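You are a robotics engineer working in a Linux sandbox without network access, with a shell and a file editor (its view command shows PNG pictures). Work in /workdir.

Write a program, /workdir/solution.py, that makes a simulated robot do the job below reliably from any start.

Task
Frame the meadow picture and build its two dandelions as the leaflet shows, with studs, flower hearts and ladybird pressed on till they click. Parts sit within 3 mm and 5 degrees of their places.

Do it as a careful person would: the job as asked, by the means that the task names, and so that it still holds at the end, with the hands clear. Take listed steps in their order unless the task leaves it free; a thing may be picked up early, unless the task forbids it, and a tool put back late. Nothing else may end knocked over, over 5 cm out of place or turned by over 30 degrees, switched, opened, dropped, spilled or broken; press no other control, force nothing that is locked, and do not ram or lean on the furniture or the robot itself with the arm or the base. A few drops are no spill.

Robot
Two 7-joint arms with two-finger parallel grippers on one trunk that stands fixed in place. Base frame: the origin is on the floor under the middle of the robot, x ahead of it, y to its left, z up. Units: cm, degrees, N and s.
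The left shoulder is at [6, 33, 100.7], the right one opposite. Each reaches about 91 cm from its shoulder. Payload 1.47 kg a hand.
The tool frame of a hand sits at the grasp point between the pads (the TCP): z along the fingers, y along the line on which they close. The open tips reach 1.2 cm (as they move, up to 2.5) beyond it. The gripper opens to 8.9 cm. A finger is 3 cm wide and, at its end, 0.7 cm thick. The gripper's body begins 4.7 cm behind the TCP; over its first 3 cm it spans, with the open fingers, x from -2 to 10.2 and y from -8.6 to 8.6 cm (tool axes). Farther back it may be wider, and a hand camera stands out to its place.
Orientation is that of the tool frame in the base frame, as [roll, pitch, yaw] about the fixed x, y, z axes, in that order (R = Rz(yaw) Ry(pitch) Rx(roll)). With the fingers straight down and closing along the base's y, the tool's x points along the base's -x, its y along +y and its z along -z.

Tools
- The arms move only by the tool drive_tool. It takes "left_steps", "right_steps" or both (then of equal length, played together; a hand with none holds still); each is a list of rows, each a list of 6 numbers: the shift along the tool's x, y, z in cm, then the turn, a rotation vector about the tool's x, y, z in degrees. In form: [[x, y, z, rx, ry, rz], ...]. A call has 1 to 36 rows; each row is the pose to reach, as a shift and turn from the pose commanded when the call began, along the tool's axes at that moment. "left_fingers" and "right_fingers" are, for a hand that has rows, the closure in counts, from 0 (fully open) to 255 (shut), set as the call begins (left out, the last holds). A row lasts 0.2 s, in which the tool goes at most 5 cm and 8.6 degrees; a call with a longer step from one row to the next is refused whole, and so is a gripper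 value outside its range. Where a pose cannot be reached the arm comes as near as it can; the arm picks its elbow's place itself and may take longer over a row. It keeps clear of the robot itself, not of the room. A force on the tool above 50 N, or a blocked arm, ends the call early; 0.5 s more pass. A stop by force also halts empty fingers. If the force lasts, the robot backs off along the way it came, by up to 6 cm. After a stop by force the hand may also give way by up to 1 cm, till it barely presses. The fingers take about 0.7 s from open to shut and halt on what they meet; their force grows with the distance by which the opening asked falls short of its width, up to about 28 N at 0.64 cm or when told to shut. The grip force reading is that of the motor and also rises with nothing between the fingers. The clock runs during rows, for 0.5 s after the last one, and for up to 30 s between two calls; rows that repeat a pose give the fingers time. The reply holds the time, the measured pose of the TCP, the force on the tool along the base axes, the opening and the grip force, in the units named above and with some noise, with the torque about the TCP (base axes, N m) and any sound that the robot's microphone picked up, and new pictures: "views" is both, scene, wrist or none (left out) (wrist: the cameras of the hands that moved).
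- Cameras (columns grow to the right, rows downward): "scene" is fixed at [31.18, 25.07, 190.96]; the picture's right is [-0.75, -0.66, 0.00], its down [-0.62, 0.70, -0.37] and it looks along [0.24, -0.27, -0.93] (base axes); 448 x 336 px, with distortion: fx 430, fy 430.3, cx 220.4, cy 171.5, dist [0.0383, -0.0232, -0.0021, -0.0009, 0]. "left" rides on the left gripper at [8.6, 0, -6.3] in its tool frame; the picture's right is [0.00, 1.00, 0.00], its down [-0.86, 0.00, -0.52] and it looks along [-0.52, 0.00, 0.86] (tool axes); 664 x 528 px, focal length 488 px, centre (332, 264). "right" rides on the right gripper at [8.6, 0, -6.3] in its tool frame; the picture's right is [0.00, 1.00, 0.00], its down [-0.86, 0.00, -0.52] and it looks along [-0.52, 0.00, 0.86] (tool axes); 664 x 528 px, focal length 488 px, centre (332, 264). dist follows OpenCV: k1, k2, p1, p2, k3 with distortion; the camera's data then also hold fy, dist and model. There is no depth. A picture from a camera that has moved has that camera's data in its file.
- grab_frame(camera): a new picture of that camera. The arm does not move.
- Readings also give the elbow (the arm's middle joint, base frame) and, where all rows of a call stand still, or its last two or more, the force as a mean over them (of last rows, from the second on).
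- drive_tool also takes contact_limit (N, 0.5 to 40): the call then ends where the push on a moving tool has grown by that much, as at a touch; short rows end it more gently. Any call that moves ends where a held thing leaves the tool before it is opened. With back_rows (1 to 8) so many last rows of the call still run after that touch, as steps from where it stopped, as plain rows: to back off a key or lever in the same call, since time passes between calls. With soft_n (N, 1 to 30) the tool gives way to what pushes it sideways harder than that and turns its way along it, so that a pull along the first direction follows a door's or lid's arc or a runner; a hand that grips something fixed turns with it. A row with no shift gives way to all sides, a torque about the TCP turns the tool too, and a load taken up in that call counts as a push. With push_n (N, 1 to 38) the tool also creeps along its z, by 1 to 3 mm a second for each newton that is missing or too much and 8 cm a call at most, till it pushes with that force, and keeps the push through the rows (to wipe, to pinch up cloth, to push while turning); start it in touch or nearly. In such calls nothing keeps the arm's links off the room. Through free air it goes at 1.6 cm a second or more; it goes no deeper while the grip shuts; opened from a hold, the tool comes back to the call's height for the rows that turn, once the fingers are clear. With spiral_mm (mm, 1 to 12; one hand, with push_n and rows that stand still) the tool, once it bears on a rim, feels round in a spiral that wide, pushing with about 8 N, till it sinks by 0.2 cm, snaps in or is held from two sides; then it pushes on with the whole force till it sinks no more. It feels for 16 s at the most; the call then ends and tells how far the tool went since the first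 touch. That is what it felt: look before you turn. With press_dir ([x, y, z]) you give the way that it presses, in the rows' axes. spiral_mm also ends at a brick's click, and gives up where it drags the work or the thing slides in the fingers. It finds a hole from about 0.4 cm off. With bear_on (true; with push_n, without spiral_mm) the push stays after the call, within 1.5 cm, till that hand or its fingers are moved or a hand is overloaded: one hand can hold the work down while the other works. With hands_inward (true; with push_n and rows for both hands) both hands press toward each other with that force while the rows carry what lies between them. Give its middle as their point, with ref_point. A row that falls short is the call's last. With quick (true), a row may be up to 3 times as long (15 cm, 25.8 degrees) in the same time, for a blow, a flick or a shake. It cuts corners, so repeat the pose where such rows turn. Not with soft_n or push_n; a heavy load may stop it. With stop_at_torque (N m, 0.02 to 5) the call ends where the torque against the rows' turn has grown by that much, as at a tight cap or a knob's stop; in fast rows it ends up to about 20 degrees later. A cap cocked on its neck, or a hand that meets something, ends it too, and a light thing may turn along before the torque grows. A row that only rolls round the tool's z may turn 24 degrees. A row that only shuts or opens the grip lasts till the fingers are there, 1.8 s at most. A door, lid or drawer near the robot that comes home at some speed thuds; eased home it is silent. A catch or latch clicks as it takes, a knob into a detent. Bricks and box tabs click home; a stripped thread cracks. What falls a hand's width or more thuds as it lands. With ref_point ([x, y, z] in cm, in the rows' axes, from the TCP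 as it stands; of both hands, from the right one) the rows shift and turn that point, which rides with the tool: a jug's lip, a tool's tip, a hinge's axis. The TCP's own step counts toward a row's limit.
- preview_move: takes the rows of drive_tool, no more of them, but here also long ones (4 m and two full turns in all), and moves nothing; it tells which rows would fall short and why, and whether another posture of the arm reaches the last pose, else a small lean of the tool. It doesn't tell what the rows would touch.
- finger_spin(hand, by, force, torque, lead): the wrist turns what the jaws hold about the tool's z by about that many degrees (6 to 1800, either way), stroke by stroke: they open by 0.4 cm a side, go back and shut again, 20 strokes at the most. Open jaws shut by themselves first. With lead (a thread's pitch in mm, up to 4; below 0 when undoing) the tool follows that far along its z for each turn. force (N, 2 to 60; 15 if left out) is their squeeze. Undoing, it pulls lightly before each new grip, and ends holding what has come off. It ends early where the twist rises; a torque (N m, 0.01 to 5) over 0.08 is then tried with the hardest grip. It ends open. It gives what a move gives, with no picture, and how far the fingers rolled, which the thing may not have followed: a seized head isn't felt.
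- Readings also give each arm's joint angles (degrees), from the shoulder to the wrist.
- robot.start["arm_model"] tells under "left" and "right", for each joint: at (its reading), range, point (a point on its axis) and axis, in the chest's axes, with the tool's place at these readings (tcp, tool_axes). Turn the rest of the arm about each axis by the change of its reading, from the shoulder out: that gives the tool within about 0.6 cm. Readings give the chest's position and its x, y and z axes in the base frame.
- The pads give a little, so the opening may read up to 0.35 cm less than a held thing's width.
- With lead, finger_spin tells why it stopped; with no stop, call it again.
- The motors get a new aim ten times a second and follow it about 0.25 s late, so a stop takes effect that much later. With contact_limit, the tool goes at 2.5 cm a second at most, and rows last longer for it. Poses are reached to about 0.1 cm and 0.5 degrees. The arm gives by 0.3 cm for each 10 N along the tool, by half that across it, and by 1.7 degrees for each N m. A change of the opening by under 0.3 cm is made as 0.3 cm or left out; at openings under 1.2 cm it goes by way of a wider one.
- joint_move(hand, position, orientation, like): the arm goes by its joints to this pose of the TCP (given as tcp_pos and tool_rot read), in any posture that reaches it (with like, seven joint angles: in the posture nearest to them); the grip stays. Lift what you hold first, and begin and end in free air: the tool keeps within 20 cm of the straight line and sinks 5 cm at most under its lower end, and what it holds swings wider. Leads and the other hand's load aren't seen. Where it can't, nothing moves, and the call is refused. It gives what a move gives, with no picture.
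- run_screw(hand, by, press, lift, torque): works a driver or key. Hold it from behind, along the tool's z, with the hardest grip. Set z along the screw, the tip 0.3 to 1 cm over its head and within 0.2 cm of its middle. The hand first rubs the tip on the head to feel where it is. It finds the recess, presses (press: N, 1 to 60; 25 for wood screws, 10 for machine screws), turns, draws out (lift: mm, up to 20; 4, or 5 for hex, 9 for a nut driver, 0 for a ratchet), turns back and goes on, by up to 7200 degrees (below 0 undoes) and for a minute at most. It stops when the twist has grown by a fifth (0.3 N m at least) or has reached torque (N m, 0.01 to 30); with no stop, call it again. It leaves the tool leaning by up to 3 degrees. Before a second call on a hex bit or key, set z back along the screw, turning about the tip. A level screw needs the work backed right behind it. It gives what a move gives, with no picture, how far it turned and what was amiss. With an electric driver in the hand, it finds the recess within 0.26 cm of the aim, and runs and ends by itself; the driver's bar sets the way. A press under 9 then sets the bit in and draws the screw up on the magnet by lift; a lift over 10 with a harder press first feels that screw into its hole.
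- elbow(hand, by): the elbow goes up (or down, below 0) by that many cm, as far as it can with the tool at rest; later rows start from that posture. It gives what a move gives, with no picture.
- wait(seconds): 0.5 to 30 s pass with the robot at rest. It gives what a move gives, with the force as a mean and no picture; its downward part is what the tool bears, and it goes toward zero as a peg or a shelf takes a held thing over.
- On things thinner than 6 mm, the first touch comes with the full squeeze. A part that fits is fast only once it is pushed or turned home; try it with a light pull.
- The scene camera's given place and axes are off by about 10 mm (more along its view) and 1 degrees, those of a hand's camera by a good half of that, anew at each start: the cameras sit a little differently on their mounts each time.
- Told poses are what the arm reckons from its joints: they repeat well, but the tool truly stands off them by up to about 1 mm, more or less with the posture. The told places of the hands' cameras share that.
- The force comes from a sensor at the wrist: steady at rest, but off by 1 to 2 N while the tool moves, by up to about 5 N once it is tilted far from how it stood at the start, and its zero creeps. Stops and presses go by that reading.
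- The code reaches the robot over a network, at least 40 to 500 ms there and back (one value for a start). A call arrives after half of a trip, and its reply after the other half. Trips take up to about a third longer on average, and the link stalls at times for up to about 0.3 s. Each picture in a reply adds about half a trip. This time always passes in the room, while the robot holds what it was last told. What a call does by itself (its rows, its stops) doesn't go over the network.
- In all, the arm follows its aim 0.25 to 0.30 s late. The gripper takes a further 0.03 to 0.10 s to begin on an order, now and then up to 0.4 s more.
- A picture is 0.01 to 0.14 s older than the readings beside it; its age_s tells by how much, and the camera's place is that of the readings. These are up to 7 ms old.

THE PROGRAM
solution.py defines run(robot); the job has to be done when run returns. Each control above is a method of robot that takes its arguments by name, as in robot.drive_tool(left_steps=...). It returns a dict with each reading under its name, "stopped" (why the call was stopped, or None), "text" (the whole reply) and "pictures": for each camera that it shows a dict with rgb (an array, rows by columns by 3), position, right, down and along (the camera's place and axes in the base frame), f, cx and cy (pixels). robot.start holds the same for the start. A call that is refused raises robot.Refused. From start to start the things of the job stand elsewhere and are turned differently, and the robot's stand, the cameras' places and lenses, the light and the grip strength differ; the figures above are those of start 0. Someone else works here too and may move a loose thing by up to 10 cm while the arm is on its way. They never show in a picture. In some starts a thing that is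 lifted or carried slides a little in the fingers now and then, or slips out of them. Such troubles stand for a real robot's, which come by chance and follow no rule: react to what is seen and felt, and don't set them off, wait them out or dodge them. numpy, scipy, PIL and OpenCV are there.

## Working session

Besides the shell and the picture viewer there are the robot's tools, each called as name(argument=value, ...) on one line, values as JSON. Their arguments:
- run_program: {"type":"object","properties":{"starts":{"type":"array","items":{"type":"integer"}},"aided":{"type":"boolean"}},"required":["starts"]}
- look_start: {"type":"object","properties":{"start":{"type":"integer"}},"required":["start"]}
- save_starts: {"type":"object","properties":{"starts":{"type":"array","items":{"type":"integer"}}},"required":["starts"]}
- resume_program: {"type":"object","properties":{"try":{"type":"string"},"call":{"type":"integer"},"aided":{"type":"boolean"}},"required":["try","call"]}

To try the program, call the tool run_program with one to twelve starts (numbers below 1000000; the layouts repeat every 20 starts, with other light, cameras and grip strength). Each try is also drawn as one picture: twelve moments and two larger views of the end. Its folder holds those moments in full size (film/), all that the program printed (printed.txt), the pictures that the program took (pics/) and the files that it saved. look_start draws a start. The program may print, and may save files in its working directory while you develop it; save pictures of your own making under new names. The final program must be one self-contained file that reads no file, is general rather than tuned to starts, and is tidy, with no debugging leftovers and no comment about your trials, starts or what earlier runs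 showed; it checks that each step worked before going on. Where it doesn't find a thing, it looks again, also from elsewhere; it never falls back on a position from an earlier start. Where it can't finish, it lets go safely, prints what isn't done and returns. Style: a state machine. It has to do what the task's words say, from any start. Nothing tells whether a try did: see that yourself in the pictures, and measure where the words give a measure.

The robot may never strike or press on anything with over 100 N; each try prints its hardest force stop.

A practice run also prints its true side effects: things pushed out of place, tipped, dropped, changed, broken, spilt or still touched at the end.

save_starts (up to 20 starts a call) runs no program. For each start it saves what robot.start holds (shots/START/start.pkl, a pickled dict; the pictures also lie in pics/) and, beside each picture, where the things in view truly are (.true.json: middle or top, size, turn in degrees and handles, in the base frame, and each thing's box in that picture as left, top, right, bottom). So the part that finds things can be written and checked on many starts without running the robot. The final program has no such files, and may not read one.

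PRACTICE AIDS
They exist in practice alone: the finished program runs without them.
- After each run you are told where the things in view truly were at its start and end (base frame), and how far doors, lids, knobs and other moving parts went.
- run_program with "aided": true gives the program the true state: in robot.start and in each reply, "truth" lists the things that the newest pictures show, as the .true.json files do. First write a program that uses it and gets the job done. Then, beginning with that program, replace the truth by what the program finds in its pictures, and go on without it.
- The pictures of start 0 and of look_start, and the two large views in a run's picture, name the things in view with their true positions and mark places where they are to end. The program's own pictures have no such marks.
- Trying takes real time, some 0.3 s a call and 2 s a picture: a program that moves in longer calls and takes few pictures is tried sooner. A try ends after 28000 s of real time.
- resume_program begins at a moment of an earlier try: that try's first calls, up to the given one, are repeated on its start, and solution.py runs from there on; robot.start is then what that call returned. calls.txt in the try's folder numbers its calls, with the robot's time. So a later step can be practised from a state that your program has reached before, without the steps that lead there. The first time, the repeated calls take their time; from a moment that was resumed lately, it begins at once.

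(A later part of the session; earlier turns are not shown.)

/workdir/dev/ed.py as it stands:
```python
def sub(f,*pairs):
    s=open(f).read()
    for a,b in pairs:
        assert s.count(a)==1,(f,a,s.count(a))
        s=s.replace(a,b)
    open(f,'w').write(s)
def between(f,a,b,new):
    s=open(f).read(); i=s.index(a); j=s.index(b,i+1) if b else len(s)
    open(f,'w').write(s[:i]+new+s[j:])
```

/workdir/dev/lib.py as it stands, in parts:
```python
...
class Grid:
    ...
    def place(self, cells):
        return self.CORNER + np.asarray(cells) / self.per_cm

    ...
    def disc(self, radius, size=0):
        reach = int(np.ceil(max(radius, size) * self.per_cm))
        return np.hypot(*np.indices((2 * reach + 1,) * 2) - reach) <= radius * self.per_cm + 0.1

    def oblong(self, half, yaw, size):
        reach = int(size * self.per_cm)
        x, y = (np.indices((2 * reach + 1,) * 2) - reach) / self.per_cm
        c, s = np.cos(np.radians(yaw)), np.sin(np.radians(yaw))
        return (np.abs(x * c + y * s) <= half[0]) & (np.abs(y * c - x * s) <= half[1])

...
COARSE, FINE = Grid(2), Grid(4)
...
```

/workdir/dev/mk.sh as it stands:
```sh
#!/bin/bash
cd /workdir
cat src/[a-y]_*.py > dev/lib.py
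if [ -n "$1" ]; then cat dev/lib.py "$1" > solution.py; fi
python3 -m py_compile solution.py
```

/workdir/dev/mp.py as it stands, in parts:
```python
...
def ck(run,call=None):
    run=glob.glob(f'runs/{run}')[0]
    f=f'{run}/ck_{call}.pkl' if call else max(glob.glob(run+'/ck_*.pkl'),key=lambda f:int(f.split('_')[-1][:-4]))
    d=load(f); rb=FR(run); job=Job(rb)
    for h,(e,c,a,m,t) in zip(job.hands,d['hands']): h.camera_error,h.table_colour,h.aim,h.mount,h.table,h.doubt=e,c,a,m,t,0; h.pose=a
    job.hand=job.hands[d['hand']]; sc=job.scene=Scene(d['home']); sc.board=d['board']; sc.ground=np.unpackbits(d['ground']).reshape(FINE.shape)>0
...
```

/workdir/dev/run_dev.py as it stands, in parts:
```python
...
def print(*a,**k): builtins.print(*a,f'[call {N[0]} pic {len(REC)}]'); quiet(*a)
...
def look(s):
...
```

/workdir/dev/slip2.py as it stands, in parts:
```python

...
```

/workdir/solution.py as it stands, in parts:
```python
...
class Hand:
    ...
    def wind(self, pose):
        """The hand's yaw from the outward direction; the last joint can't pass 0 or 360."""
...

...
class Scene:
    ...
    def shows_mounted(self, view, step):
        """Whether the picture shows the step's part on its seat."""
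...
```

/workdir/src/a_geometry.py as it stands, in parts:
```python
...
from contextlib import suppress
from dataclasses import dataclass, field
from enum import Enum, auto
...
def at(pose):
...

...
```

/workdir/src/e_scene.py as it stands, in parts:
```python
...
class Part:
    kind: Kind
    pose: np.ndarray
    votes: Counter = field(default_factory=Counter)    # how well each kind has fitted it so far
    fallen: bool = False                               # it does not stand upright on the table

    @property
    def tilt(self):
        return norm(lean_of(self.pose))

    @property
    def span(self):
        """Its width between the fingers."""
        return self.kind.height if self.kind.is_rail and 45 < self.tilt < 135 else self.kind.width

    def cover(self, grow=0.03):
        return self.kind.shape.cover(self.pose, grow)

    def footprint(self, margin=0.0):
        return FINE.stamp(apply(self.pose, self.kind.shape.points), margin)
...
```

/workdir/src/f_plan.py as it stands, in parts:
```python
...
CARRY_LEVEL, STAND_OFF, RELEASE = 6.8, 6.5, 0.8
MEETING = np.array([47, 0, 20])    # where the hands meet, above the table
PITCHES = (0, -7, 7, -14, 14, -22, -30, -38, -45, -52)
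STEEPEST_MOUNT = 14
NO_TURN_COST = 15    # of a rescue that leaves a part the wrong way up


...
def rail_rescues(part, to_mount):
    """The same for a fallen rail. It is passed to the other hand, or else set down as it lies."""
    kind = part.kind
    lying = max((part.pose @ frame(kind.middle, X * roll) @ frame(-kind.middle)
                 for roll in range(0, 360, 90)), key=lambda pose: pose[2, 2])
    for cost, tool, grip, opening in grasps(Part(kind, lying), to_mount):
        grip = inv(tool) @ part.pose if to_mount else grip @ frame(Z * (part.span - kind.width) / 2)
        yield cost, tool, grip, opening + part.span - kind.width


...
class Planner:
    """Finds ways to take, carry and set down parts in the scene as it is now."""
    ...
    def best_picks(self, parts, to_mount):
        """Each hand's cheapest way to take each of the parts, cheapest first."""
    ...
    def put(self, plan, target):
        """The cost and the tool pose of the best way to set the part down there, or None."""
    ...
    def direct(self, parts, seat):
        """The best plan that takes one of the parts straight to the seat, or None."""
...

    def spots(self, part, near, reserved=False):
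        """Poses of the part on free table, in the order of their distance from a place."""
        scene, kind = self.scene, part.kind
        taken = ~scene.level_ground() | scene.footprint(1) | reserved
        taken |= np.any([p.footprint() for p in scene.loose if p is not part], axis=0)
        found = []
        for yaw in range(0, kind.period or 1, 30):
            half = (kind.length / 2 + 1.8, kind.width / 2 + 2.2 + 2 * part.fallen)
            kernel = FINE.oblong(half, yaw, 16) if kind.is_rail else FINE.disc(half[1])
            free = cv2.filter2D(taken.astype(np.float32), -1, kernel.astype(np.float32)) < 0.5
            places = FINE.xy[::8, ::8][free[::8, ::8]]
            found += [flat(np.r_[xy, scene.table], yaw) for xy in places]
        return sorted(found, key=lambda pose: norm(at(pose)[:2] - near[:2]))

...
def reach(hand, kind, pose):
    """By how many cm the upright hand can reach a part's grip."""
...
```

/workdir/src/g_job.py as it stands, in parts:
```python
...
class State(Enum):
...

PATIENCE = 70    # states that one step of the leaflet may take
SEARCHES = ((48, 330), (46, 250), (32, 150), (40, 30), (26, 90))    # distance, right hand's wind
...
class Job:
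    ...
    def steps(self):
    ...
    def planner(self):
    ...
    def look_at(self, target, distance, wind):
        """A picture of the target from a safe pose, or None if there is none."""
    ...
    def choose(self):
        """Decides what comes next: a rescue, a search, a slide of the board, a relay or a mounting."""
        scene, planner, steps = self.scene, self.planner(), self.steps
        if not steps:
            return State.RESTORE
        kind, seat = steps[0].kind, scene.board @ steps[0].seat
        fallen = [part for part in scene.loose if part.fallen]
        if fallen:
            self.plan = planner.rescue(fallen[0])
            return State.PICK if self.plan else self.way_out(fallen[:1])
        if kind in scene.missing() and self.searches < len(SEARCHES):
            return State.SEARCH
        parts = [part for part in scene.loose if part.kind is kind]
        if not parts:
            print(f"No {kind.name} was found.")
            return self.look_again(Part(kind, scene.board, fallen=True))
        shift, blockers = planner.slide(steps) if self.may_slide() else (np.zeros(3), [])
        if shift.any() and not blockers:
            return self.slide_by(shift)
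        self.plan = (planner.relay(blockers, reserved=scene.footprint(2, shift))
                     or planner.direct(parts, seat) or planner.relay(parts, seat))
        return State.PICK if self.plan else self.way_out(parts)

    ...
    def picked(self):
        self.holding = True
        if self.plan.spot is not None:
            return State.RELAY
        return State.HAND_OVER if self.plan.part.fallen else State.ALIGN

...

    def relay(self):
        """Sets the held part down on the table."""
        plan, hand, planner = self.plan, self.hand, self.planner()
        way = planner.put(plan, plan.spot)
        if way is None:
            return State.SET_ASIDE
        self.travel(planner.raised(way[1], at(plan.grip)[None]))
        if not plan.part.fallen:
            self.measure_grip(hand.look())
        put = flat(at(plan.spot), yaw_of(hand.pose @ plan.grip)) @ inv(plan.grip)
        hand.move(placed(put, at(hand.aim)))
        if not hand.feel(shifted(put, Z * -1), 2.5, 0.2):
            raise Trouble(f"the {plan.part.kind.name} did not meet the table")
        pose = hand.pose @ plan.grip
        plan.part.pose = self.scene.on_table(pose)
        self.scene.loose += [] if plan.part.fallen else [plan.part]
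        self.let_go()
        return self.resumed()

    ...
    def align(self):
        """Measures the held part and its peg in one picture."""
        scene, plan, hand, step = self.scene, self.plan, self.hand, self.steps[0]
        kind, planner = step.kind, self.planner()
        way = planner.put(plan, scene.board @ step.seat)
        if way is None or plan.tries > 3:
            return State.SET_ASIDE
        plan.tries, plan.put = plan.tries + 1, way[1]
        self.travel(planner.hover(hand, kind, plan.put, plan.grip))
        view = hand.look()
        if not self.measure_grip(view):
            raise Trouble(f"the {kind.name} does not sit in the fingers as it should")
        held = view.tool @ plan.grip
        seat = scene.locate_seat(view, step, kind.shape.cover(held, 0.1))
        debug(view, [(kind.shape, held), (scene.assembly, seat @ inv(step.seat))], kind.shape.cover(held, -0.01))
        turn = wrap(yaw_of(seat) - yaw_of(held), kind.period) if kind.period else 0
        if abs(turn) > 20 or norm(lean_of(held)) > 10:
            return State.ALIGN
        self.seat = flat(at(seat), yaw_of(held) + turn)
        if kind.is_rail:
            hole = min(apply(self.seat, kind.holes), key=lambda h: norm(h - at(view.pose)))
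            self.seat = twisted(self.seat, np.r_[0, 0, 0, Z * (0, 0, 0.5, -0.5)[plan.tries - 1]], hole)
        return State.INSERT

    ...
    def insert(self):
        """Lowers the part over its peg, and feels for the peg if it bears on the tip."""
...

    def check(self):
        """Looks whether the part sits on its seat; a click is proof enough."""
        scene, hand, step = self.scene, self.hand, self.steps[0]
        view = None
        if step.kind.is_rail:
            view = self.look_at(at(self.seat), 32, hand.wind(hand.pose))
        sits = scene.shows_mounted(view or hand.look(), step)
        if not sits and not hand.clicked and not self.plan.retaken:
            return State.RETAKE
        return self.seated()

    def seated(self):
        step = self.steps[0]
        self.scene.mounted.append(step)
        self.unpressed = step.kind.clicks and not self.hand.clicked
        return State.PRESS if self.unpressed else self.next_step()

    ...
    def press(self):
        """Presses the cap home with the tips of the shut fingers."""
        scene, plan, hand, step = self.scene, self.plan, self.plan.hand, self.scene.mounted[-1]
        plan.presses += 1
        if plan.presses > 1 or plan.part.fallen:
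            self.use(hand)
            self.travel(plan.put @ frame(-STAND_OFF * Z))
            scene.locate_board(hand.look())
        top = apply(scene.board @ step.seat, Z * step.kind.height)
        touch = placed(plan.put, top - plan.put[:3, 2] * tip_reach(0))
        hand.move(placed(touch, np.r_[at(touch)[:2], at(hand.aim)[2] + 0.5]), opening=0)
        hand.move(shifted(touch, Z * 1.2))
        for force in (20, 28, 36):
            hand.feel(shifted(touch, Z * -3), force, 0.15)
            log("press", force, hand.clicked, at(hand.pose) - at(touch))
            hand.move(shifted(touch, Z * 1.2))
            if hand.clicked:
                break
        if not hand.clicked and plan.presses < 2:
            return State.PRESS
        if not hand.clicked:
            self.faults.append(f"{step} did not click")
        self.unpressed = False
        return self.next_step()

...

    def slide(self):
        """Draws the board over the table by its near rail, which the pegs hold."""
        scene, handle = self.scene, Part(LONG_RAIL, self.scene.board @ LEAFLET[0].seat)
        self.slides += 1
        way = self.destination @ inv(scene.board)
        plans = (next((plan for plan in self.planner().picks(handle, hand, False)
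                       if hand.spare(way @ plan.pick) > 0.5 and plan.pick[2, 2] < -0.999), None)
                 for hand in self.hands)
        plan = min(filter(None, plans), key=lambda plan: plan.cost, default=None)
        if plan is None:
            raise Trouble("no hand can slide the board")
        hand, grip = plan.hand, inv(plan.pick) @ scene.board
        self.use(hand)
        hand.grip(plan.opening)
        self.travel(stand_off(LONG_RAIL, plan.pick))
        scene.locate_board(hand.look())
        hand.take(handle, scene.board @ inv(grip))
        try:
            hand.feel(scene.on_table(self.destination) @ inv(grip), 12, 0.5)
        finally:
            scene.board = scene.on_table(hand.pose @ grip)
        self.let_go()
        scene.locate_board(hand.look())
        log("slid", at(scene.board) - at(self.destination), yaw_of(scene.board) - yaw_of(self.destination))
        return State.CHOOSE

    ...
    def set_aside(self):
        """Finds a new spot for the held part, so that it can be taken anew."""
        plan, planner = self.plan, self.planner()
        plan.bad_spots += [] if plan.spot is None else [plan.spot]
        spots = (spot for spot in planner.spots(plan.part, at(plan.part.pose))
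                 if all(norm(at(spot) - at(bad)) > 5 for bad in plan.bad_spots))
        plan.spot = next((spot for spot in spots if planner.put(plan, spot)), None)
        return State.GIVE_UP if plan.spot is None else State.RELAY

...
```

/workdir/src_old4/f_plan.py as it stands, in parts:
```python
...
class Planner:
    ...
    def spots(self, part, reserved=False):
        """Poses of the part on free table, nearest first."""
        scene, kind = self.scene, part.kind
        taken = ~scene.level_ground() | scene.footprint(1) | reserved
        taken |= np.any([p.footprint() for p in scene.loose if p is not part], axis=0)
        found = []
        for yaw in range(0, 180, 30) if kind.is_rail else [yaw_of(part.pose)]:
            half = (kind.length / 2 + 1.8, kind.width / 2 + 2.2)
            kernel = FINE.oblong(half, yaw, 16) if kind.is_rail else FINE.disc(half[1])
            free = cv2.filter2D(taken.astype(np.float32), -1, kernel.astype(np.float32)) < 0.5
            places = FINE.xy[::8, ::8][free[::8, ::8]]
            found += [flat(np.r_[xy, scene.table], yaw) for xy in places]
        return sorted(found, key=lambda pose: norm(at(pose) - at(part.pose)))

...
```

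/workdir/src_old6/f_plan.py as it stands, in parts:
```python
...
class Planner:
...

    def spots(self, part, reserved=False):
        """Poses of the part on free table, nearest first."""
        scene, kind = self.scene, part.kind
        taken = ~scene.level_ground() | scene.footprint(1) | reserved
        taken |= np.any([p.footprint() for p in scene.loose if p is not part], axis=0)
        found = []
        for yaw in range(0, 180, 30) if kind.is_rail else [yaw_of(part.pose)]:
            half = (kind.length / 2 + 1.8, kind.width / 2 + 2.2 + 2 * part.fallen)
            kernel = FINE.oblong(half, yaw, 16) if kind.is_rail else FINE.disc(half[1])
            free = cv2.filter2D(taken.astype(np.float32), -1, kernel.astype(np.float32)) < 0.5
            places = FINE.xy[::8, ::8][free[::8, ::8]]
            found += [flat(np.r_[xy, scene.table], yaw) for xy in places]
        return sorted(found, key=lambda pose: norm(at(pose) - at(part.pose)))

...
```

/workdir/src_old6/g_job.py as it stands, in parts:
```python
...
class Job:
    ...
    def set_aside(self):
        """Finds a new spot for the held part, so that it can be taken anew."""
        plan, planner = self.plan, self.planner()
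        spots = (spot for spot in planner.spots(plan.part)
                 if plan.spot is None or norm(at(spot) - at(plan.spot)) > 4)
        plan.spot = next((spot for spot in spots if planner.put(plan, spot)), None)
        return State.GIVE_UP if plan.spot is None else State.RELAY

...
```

View /workdir/v/s1.png

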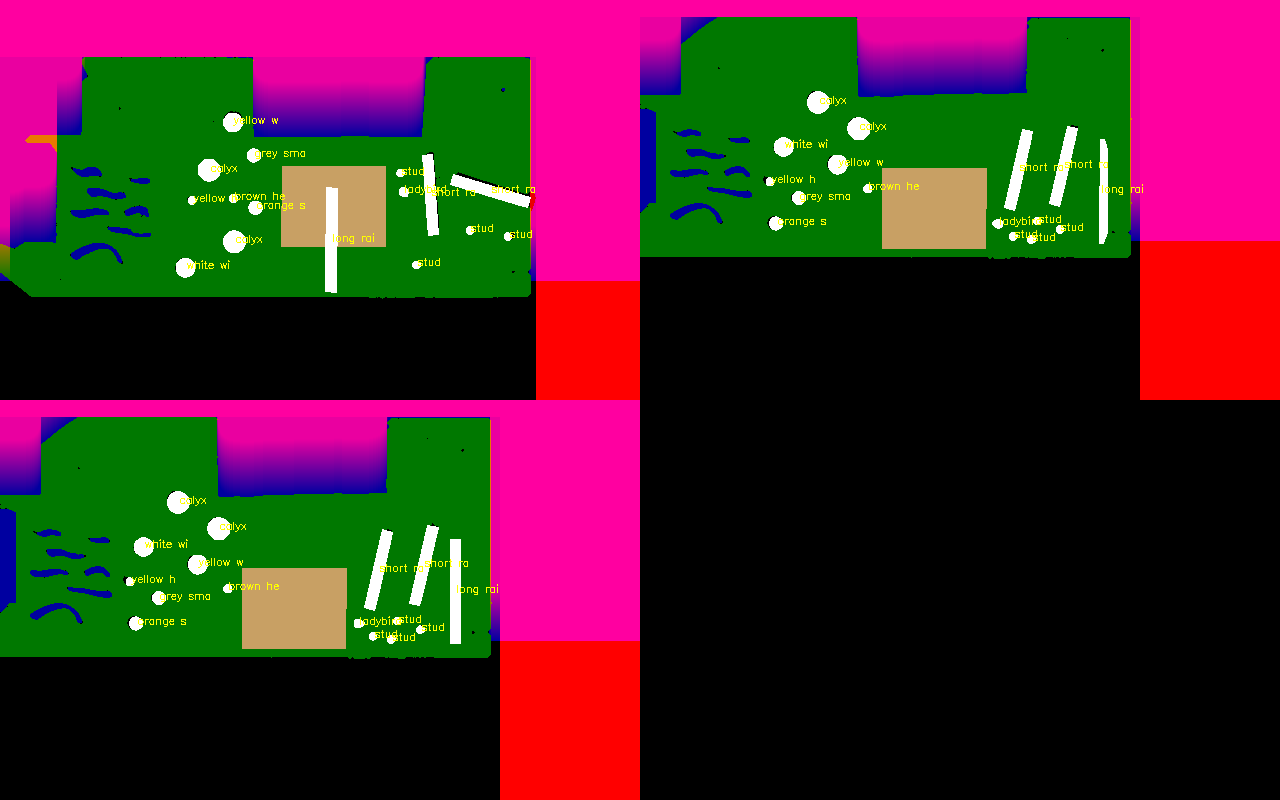

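```bash
cd /workdir && export OMP_NUM_THREADS=1 OPENBLAS_NUM_THREADS=1 && python3 - <<'E'
import sys; sys.path.insert(0,'dev')
from ed import *
f='src/f_plan.py'
sub(f,
("MEETING = np.array([47, 0, 20])    # where the hands meet, above the table\n",""),
("""        yield cost, tool, grip, opening + part.span - kind.width
""","""        cost += NO_TURN_COST * (part.overturned and not to_mount)
        yield cost, tool, grip, opening + part.span - kind.width
"""),
('''    def spots(self, part, near, reserved=False):
        """Poses of the part on free table, in the order of their distance from a place."""''','''    def spots(self, part, reserved=False):
        """Poses of the part on free table, nearest first."""'''),
("""            half = (kind.length / 2 + 1.8, kind.width / 2 + 2.2 + 2 * part.fallen)
            kernel = FINE.oblong(half, yaw, 16) if kind.is_rail else FINE.disc(half[1])
""","""            half = (kind.length / 2 + 1.8, kind.width / 2 + 2.2)
            kernel = FINE.oblong(half, yaw, 16) if kind.is_rail else FINE.disc(half[1] + 2 * part.fallen)
"""),
("key=lambda pose: norm(at(pose)[:2] - near[:2]))","key=lambda pose: norm(at(pose) - at(part.pose)))"),
)
between(f,"    def relay(self","    def slide(self",'''    def leads_on(self, plan, seat):
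        """Whether the part gets on from the plan's spot: to the seat, or to being turned up."""
        part, scene = plan.part, copy(self.scene)
        if seat is None and not (part.overturned and plan.cost > NO_TURN_COST):
            return True
        moved = replace(part, pose=self.put(plan, plan.spot)[1] @ inv(plan.pick) @ part.pose)
        scene.loose = [moved if other is part else other for other in scene.loose]
        then = Planner(scene, self.hands, self.working, self.failures)
        if seat is None:
            return any(way.cost < NO_TURN_COST for way in then.best_picks([moved], part.kind.is_rail))
        return norm(at(moved.pose) - at(part.pose)) > 1.5 and then.direct([moved], seat)

    def relay(self, parts, seat=None, reserved=False):
        """A plan that moves one of the parts to a spot from which it gets on, or None."""
        for plan in self.best_picks(parts, False):
            kind = plan.part.kind
            for margin in (1.5, -3):
                takers = [h for h in self.hands if seat is None or reach(h, kind, seat) > margin]
                spots = (spot for spot in self.spots(plan.part, reserved)
                         if any(reach(h, kind, spot) > margin for h in takers)
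                         and self.put(plan, spot))
                for rank, plan.spot in enumerate(islice(spots, 65)):
                    if rank in SAMPLED_SPOTS and self.leads_on(plan, seat):
                        return plan
        return None

    def rescue(self, part, step):
        """A plan that turns a fallen part up, or takes it to its seat or the free table; or None."""
        plan = None
        if part.kind.is_rail and part.overturned:
            plan = next(iter(self.best_picks([part], True)), None)
        elif part.kind.is_rail and part.kind is step.kind:
            plan = self.direct([part], self.scene.board @ step.seat)
        return plan or self.relay([part])

''')
sub(f,("STEEPEST_MOUNT = 14\n","STEEPEST_MOUNT = 14\nSAMPLED_SPOTS = (0, 1, 2, 3, 5, 8, 12, 17, 23, 31, 45, 64)\n"))
sub('src/a_geometry.py',("from dataclasses import dataclass, field","from copy import copy\nfrom dataclasses import dataclass, field, replace"))
sub('src/e_scene.py',('''    @property
    def span(self):''','''    @property
    def overturned(self):
        return self.tilt > 45

    @property
    def span(self):'''))
f='src/g_job.py'
sub(f,("PATIENCE = 70","MEETING = np.array([47, 0, 20])    # where the hands meet, above the table\nPATIENCE = 70"),
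("planner.spots(plan.part, at(plan.part.pose))","planner.spots(plan.part)"),
("planner.rescue(fallen[0])","planner.rescue(fallen[0], steps[0])"),
("State.HAND_OVER if self.plan.part.fallen else","State.HAND_OVER if self.plan.part.overturned else"),
("if way is None or plan.tries > 3:","if way is None or plan.tries > 3 or plan.part.kind is not kind:"))
E
dev/mk.sh; cat > dev/t40.py <<'E'
from mp import *
for run,call in (('036_start11',135),('036_start4',274)):
    job=ck(run,call); sc=job.scene; part=sc.loose[-1]; part.fallen=True; t=time.time()
    p=job.planner().rescue(part,job.steps[0]); print(p and (p.hand.name,p.cost,None if p.spot is None else at(p.spot)),time.time()-t)
E
python3 dev/t40.py; grep -n -B8 -A12 "RETAKE\|does not sit" runs/036_start1/log.txt | cut -c1-160; grep -n -B6 -A1 "RETAKE" runs/036_start9/log.txt| cut -c1-160
```

```text
('right', np.float64(2.6861663621803067), None) 0.1684741973876953
('right', np.float64(17.04693507075671), array([ 66.        , -39.        ,  73.97640223])) 2.0822105407714844
181-    grip 1.0 [-0.02, 0.0, -0.04] [-0.0, -0.2, -0.0]
182-    grip 1.0 [0.0, 0.0, 0.0] [0.0, -0.1, 0.0]
183-    board 0.89 [0.01, -0.01, -0.05] -0.02 bare 0.86 [0.0, -0.02, 0.0] 0.11
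184-    pegs 1.0 [0.01, -0.04, 0.0]
185-    touch [0.05, 0.01, 0.05]
186-    insert [0.05] 1.75 False
187-    board 0.8 [-0.01, 0.01, -0.04] -0.17 bare 0.58 [-0.02, -0.02, 0.0] 0.05
188-    check grey small ring (right flower) 0.53 0.01 0.12
189:RETAKE | call 414 pic 100 t 828 
190-    width 3.27
191-    grip 1.0 [0.02, 0.0, 0.03] [0.0, -0.16, -0.0]
192-    board 0.89 [-0.01, 0.04, -0.04] 0.0 bare 0.87 [0.0, -0.03, 0.0] 0.11
193-    pegs 0.98 [0.0, -0.03, 0.0]
194-    touch [0.08, -0.03, 0.01]
195-    insert [0.01] 1.75 False
196-    board 0.75 [0.01, 0.02, -0.03] -0.18 bare 0.58 [-0.02, -0.02, 0.0] 0.07
197-    check grey small ring (right flower) 0.56 0.01 0.15
198-PICK yellow heart [38.3 18.8] left wind 174 lean 0 cost 3.8 spot None | call 426 pic 102 t 849 real 535
199-    width 1.95
200-    grip 0.88 [-0.01, 0.0, -0.02] [0.0, -0.3, -0.0]
201-    grip 0.57 [-0.04, 0.06, -0.06] [0.0, -0.24, 0.0]
202:ALIGN: the yellow heart does not sit in the fingers as it should
203-RECOVER | call 439 pic 105 t 871 
204-    grip 0.91 [-0.01, 0.0, -0.01] [0.0, -0.06, -0.0]
205-    board 0.74 [0.08, 0.01, -0.02] 0.01 bare 0.98 [-0.02, 0.02, 0.0] 0.07
206-    pegs 0.97 [-0.01, 0.01, 0.0]
207-    touch [0.04, -0.02, 0.25]
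208-    grip 0.93 [0.0, 0.0, -0.0] [0.0, -0.61, 0.0]
209-    insert [0.26] 0.85 False
210-    board 0.86 [-0.03, -0.01, -0.02] -0.14 bare 0.93 [-0.02, 0.01, 0.0] 0.1
211-    check yellow heart (left flower) 0.75 0.14 0.34
212-    press 20.0 True [0.11, -0.04, 0.09]
213-PICK brown heart [59.2 29.6] left wind 184 lean 0 cost 4.7 spot None | call 452 pic 108 t 892 real 565
214-    width 1.95
275-    board 0.78 [-0.05, -0.02, -0.02] -0.04 bare 0.85 [0.03, 0.0, 0.0] -0.05
276-    pegs 0.98 [0.05, 0.02, 0.0]
277-    touch [0.05, 0.01, 0.03]
278-    insert [0.03] 1.75 False
279-    board 0.72 [0.01, -0.02, -0.01] 0.24 bare 0.96 [0.01, 0.0, 0.0] -0.2
280-    check grey small ring (right flower) 0.58 0.02 0.01
281:RETAKE | call 677 pic 156 t 1363 
282-    width 3.24
```

```bash
cd /workdir && grep -n "leads_on\|overturned" src/*.py | head -20; python3 - <<'E'
import cv2,numpy as np
ims=[cv2.imread(f) for f in ('runs/036_start1/dbg_099.jpg','runs/036_start9/dbg_155.jpg')]
import glob
print([None if i is None else i.shape for i in ims])
cv2.imwrite('v/s1.png',np.hstack([cv2.resize(i[180:480,180:480],None,fx=2,fy=2) for i in ims]))
E
grep -h "check grey" runs/03[0-6]_*/log.txt | awk '{print $(NF-2),$(NF-1),$NF}' | sort -n | head -50 | tr '\n' ';'
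```

```text
src/e_scene.py:17:    def overturned(self):
src/f_plan.py:76:        cost += NO_TURN_COST * (part.overturned and not to_mount)
src/f_plan.py:200:    def leads_on(self, plan, seat):
src/f_plan.py:203:        if seat is None and not (part.overturned and plan.cost > NO_TURN_COST):
src/f_plan.py:222:                    if rank in SAMPLED_SPOTS and self.leads_on(plan, seat):
src/f_plan.py:229:        if part.kind.is_rail and part.overturned:
src/g_job.py:290:        return State.HAND_OVER if self.plan.part.overturned else State.ALIGN
[(528, 664, 3), (528, 664, 3)]
0.45 0.03 0.01;0.53 0.01 0.12;0.56 0.01 0.15;0.57 0.03 0.14;0.58 0.02 0.01;0.61 0.06 0.66;0.73 0.03 0.04;0.79 0.02 0.16;0.79 0.03 0.04;0.79 0.05 0.1;0.9 0.06 0.01;0.94 0.04 0.12;0.97 0.04 0.17;0.97 0.07 0.11;1.0 0.05 0.11;1.0 0.06 0.15;1.0 0.07 0.14;1.0 0.08 0.17;
```

View /workdir/v/s1.png

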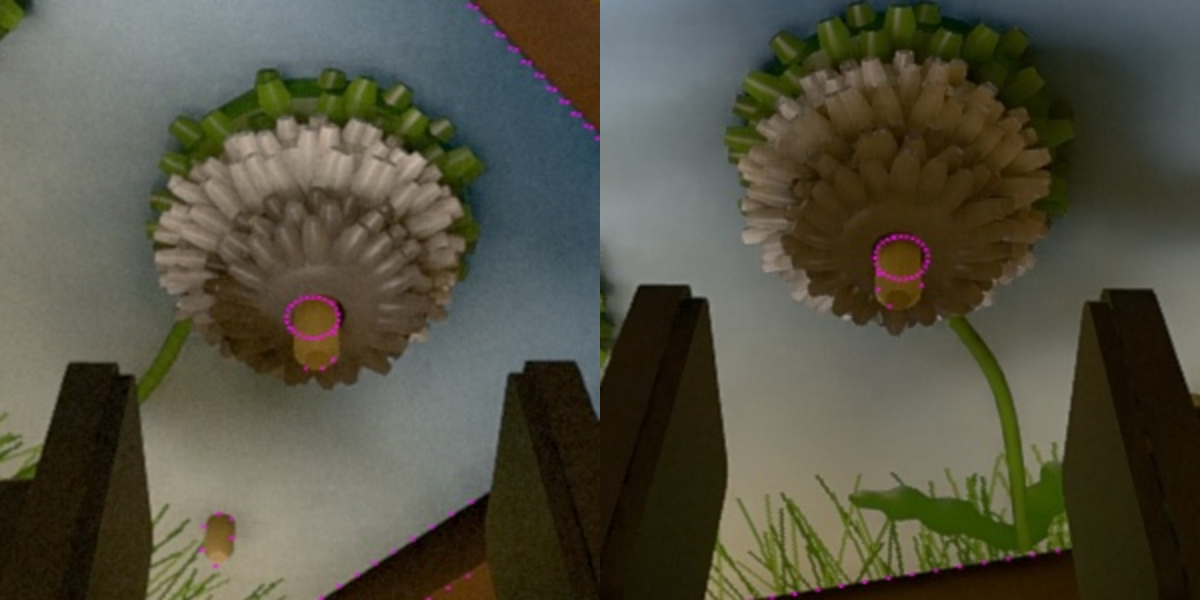

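```bash
cd /workdir && export OMP_NUM_THREADS=1 OPENBLAS_NUM_THREADS=1 && python3 - <<'E'
import sys; sys.path.insert(0,'dev')
from ed import *
f='src/g_job.py'
between(f,"    def check(self)","    def seated(self",'''    def check(self):
        """Looks whether the part sits on its seat, from near and from afar; a click is proof enough."""
        scene, hand, step = self.scene, self.hand, self.steps[0]
        sits = not step.kind.is_rail and (scene.shows_mounted(hand.look(), step) or hand.clicked)
        for turn in (0, 90):
            view = not sits and self.look_at(at(self.seat), 32, (hand.wind(hand.pose) + turn) % 360)
            sits = sits or view and scene.shows_mounted(view, step)
        return self.seated() if sits or self.plan.retaken else State.RETAKE

''')
sub(f,("        if plan.presses > 1 or plan.part.fallen:\n","        if plan.presses > 1 or norm((at(hand.aim) - at(plan.put))[:2]) > 0.5:\n"))
E
dev/mk.sh dev/run_dev.py; echo "SEED=2; CHANCE=lambda k:.1 if k is STUD else .45 if k.is_rail else .2; ALONG=.5; LEAN=(0,25)" >> solution.py; cat dev/slip2.py >> solution.py; python3 -m py_compile solution.py
```

```text
(no output)
```

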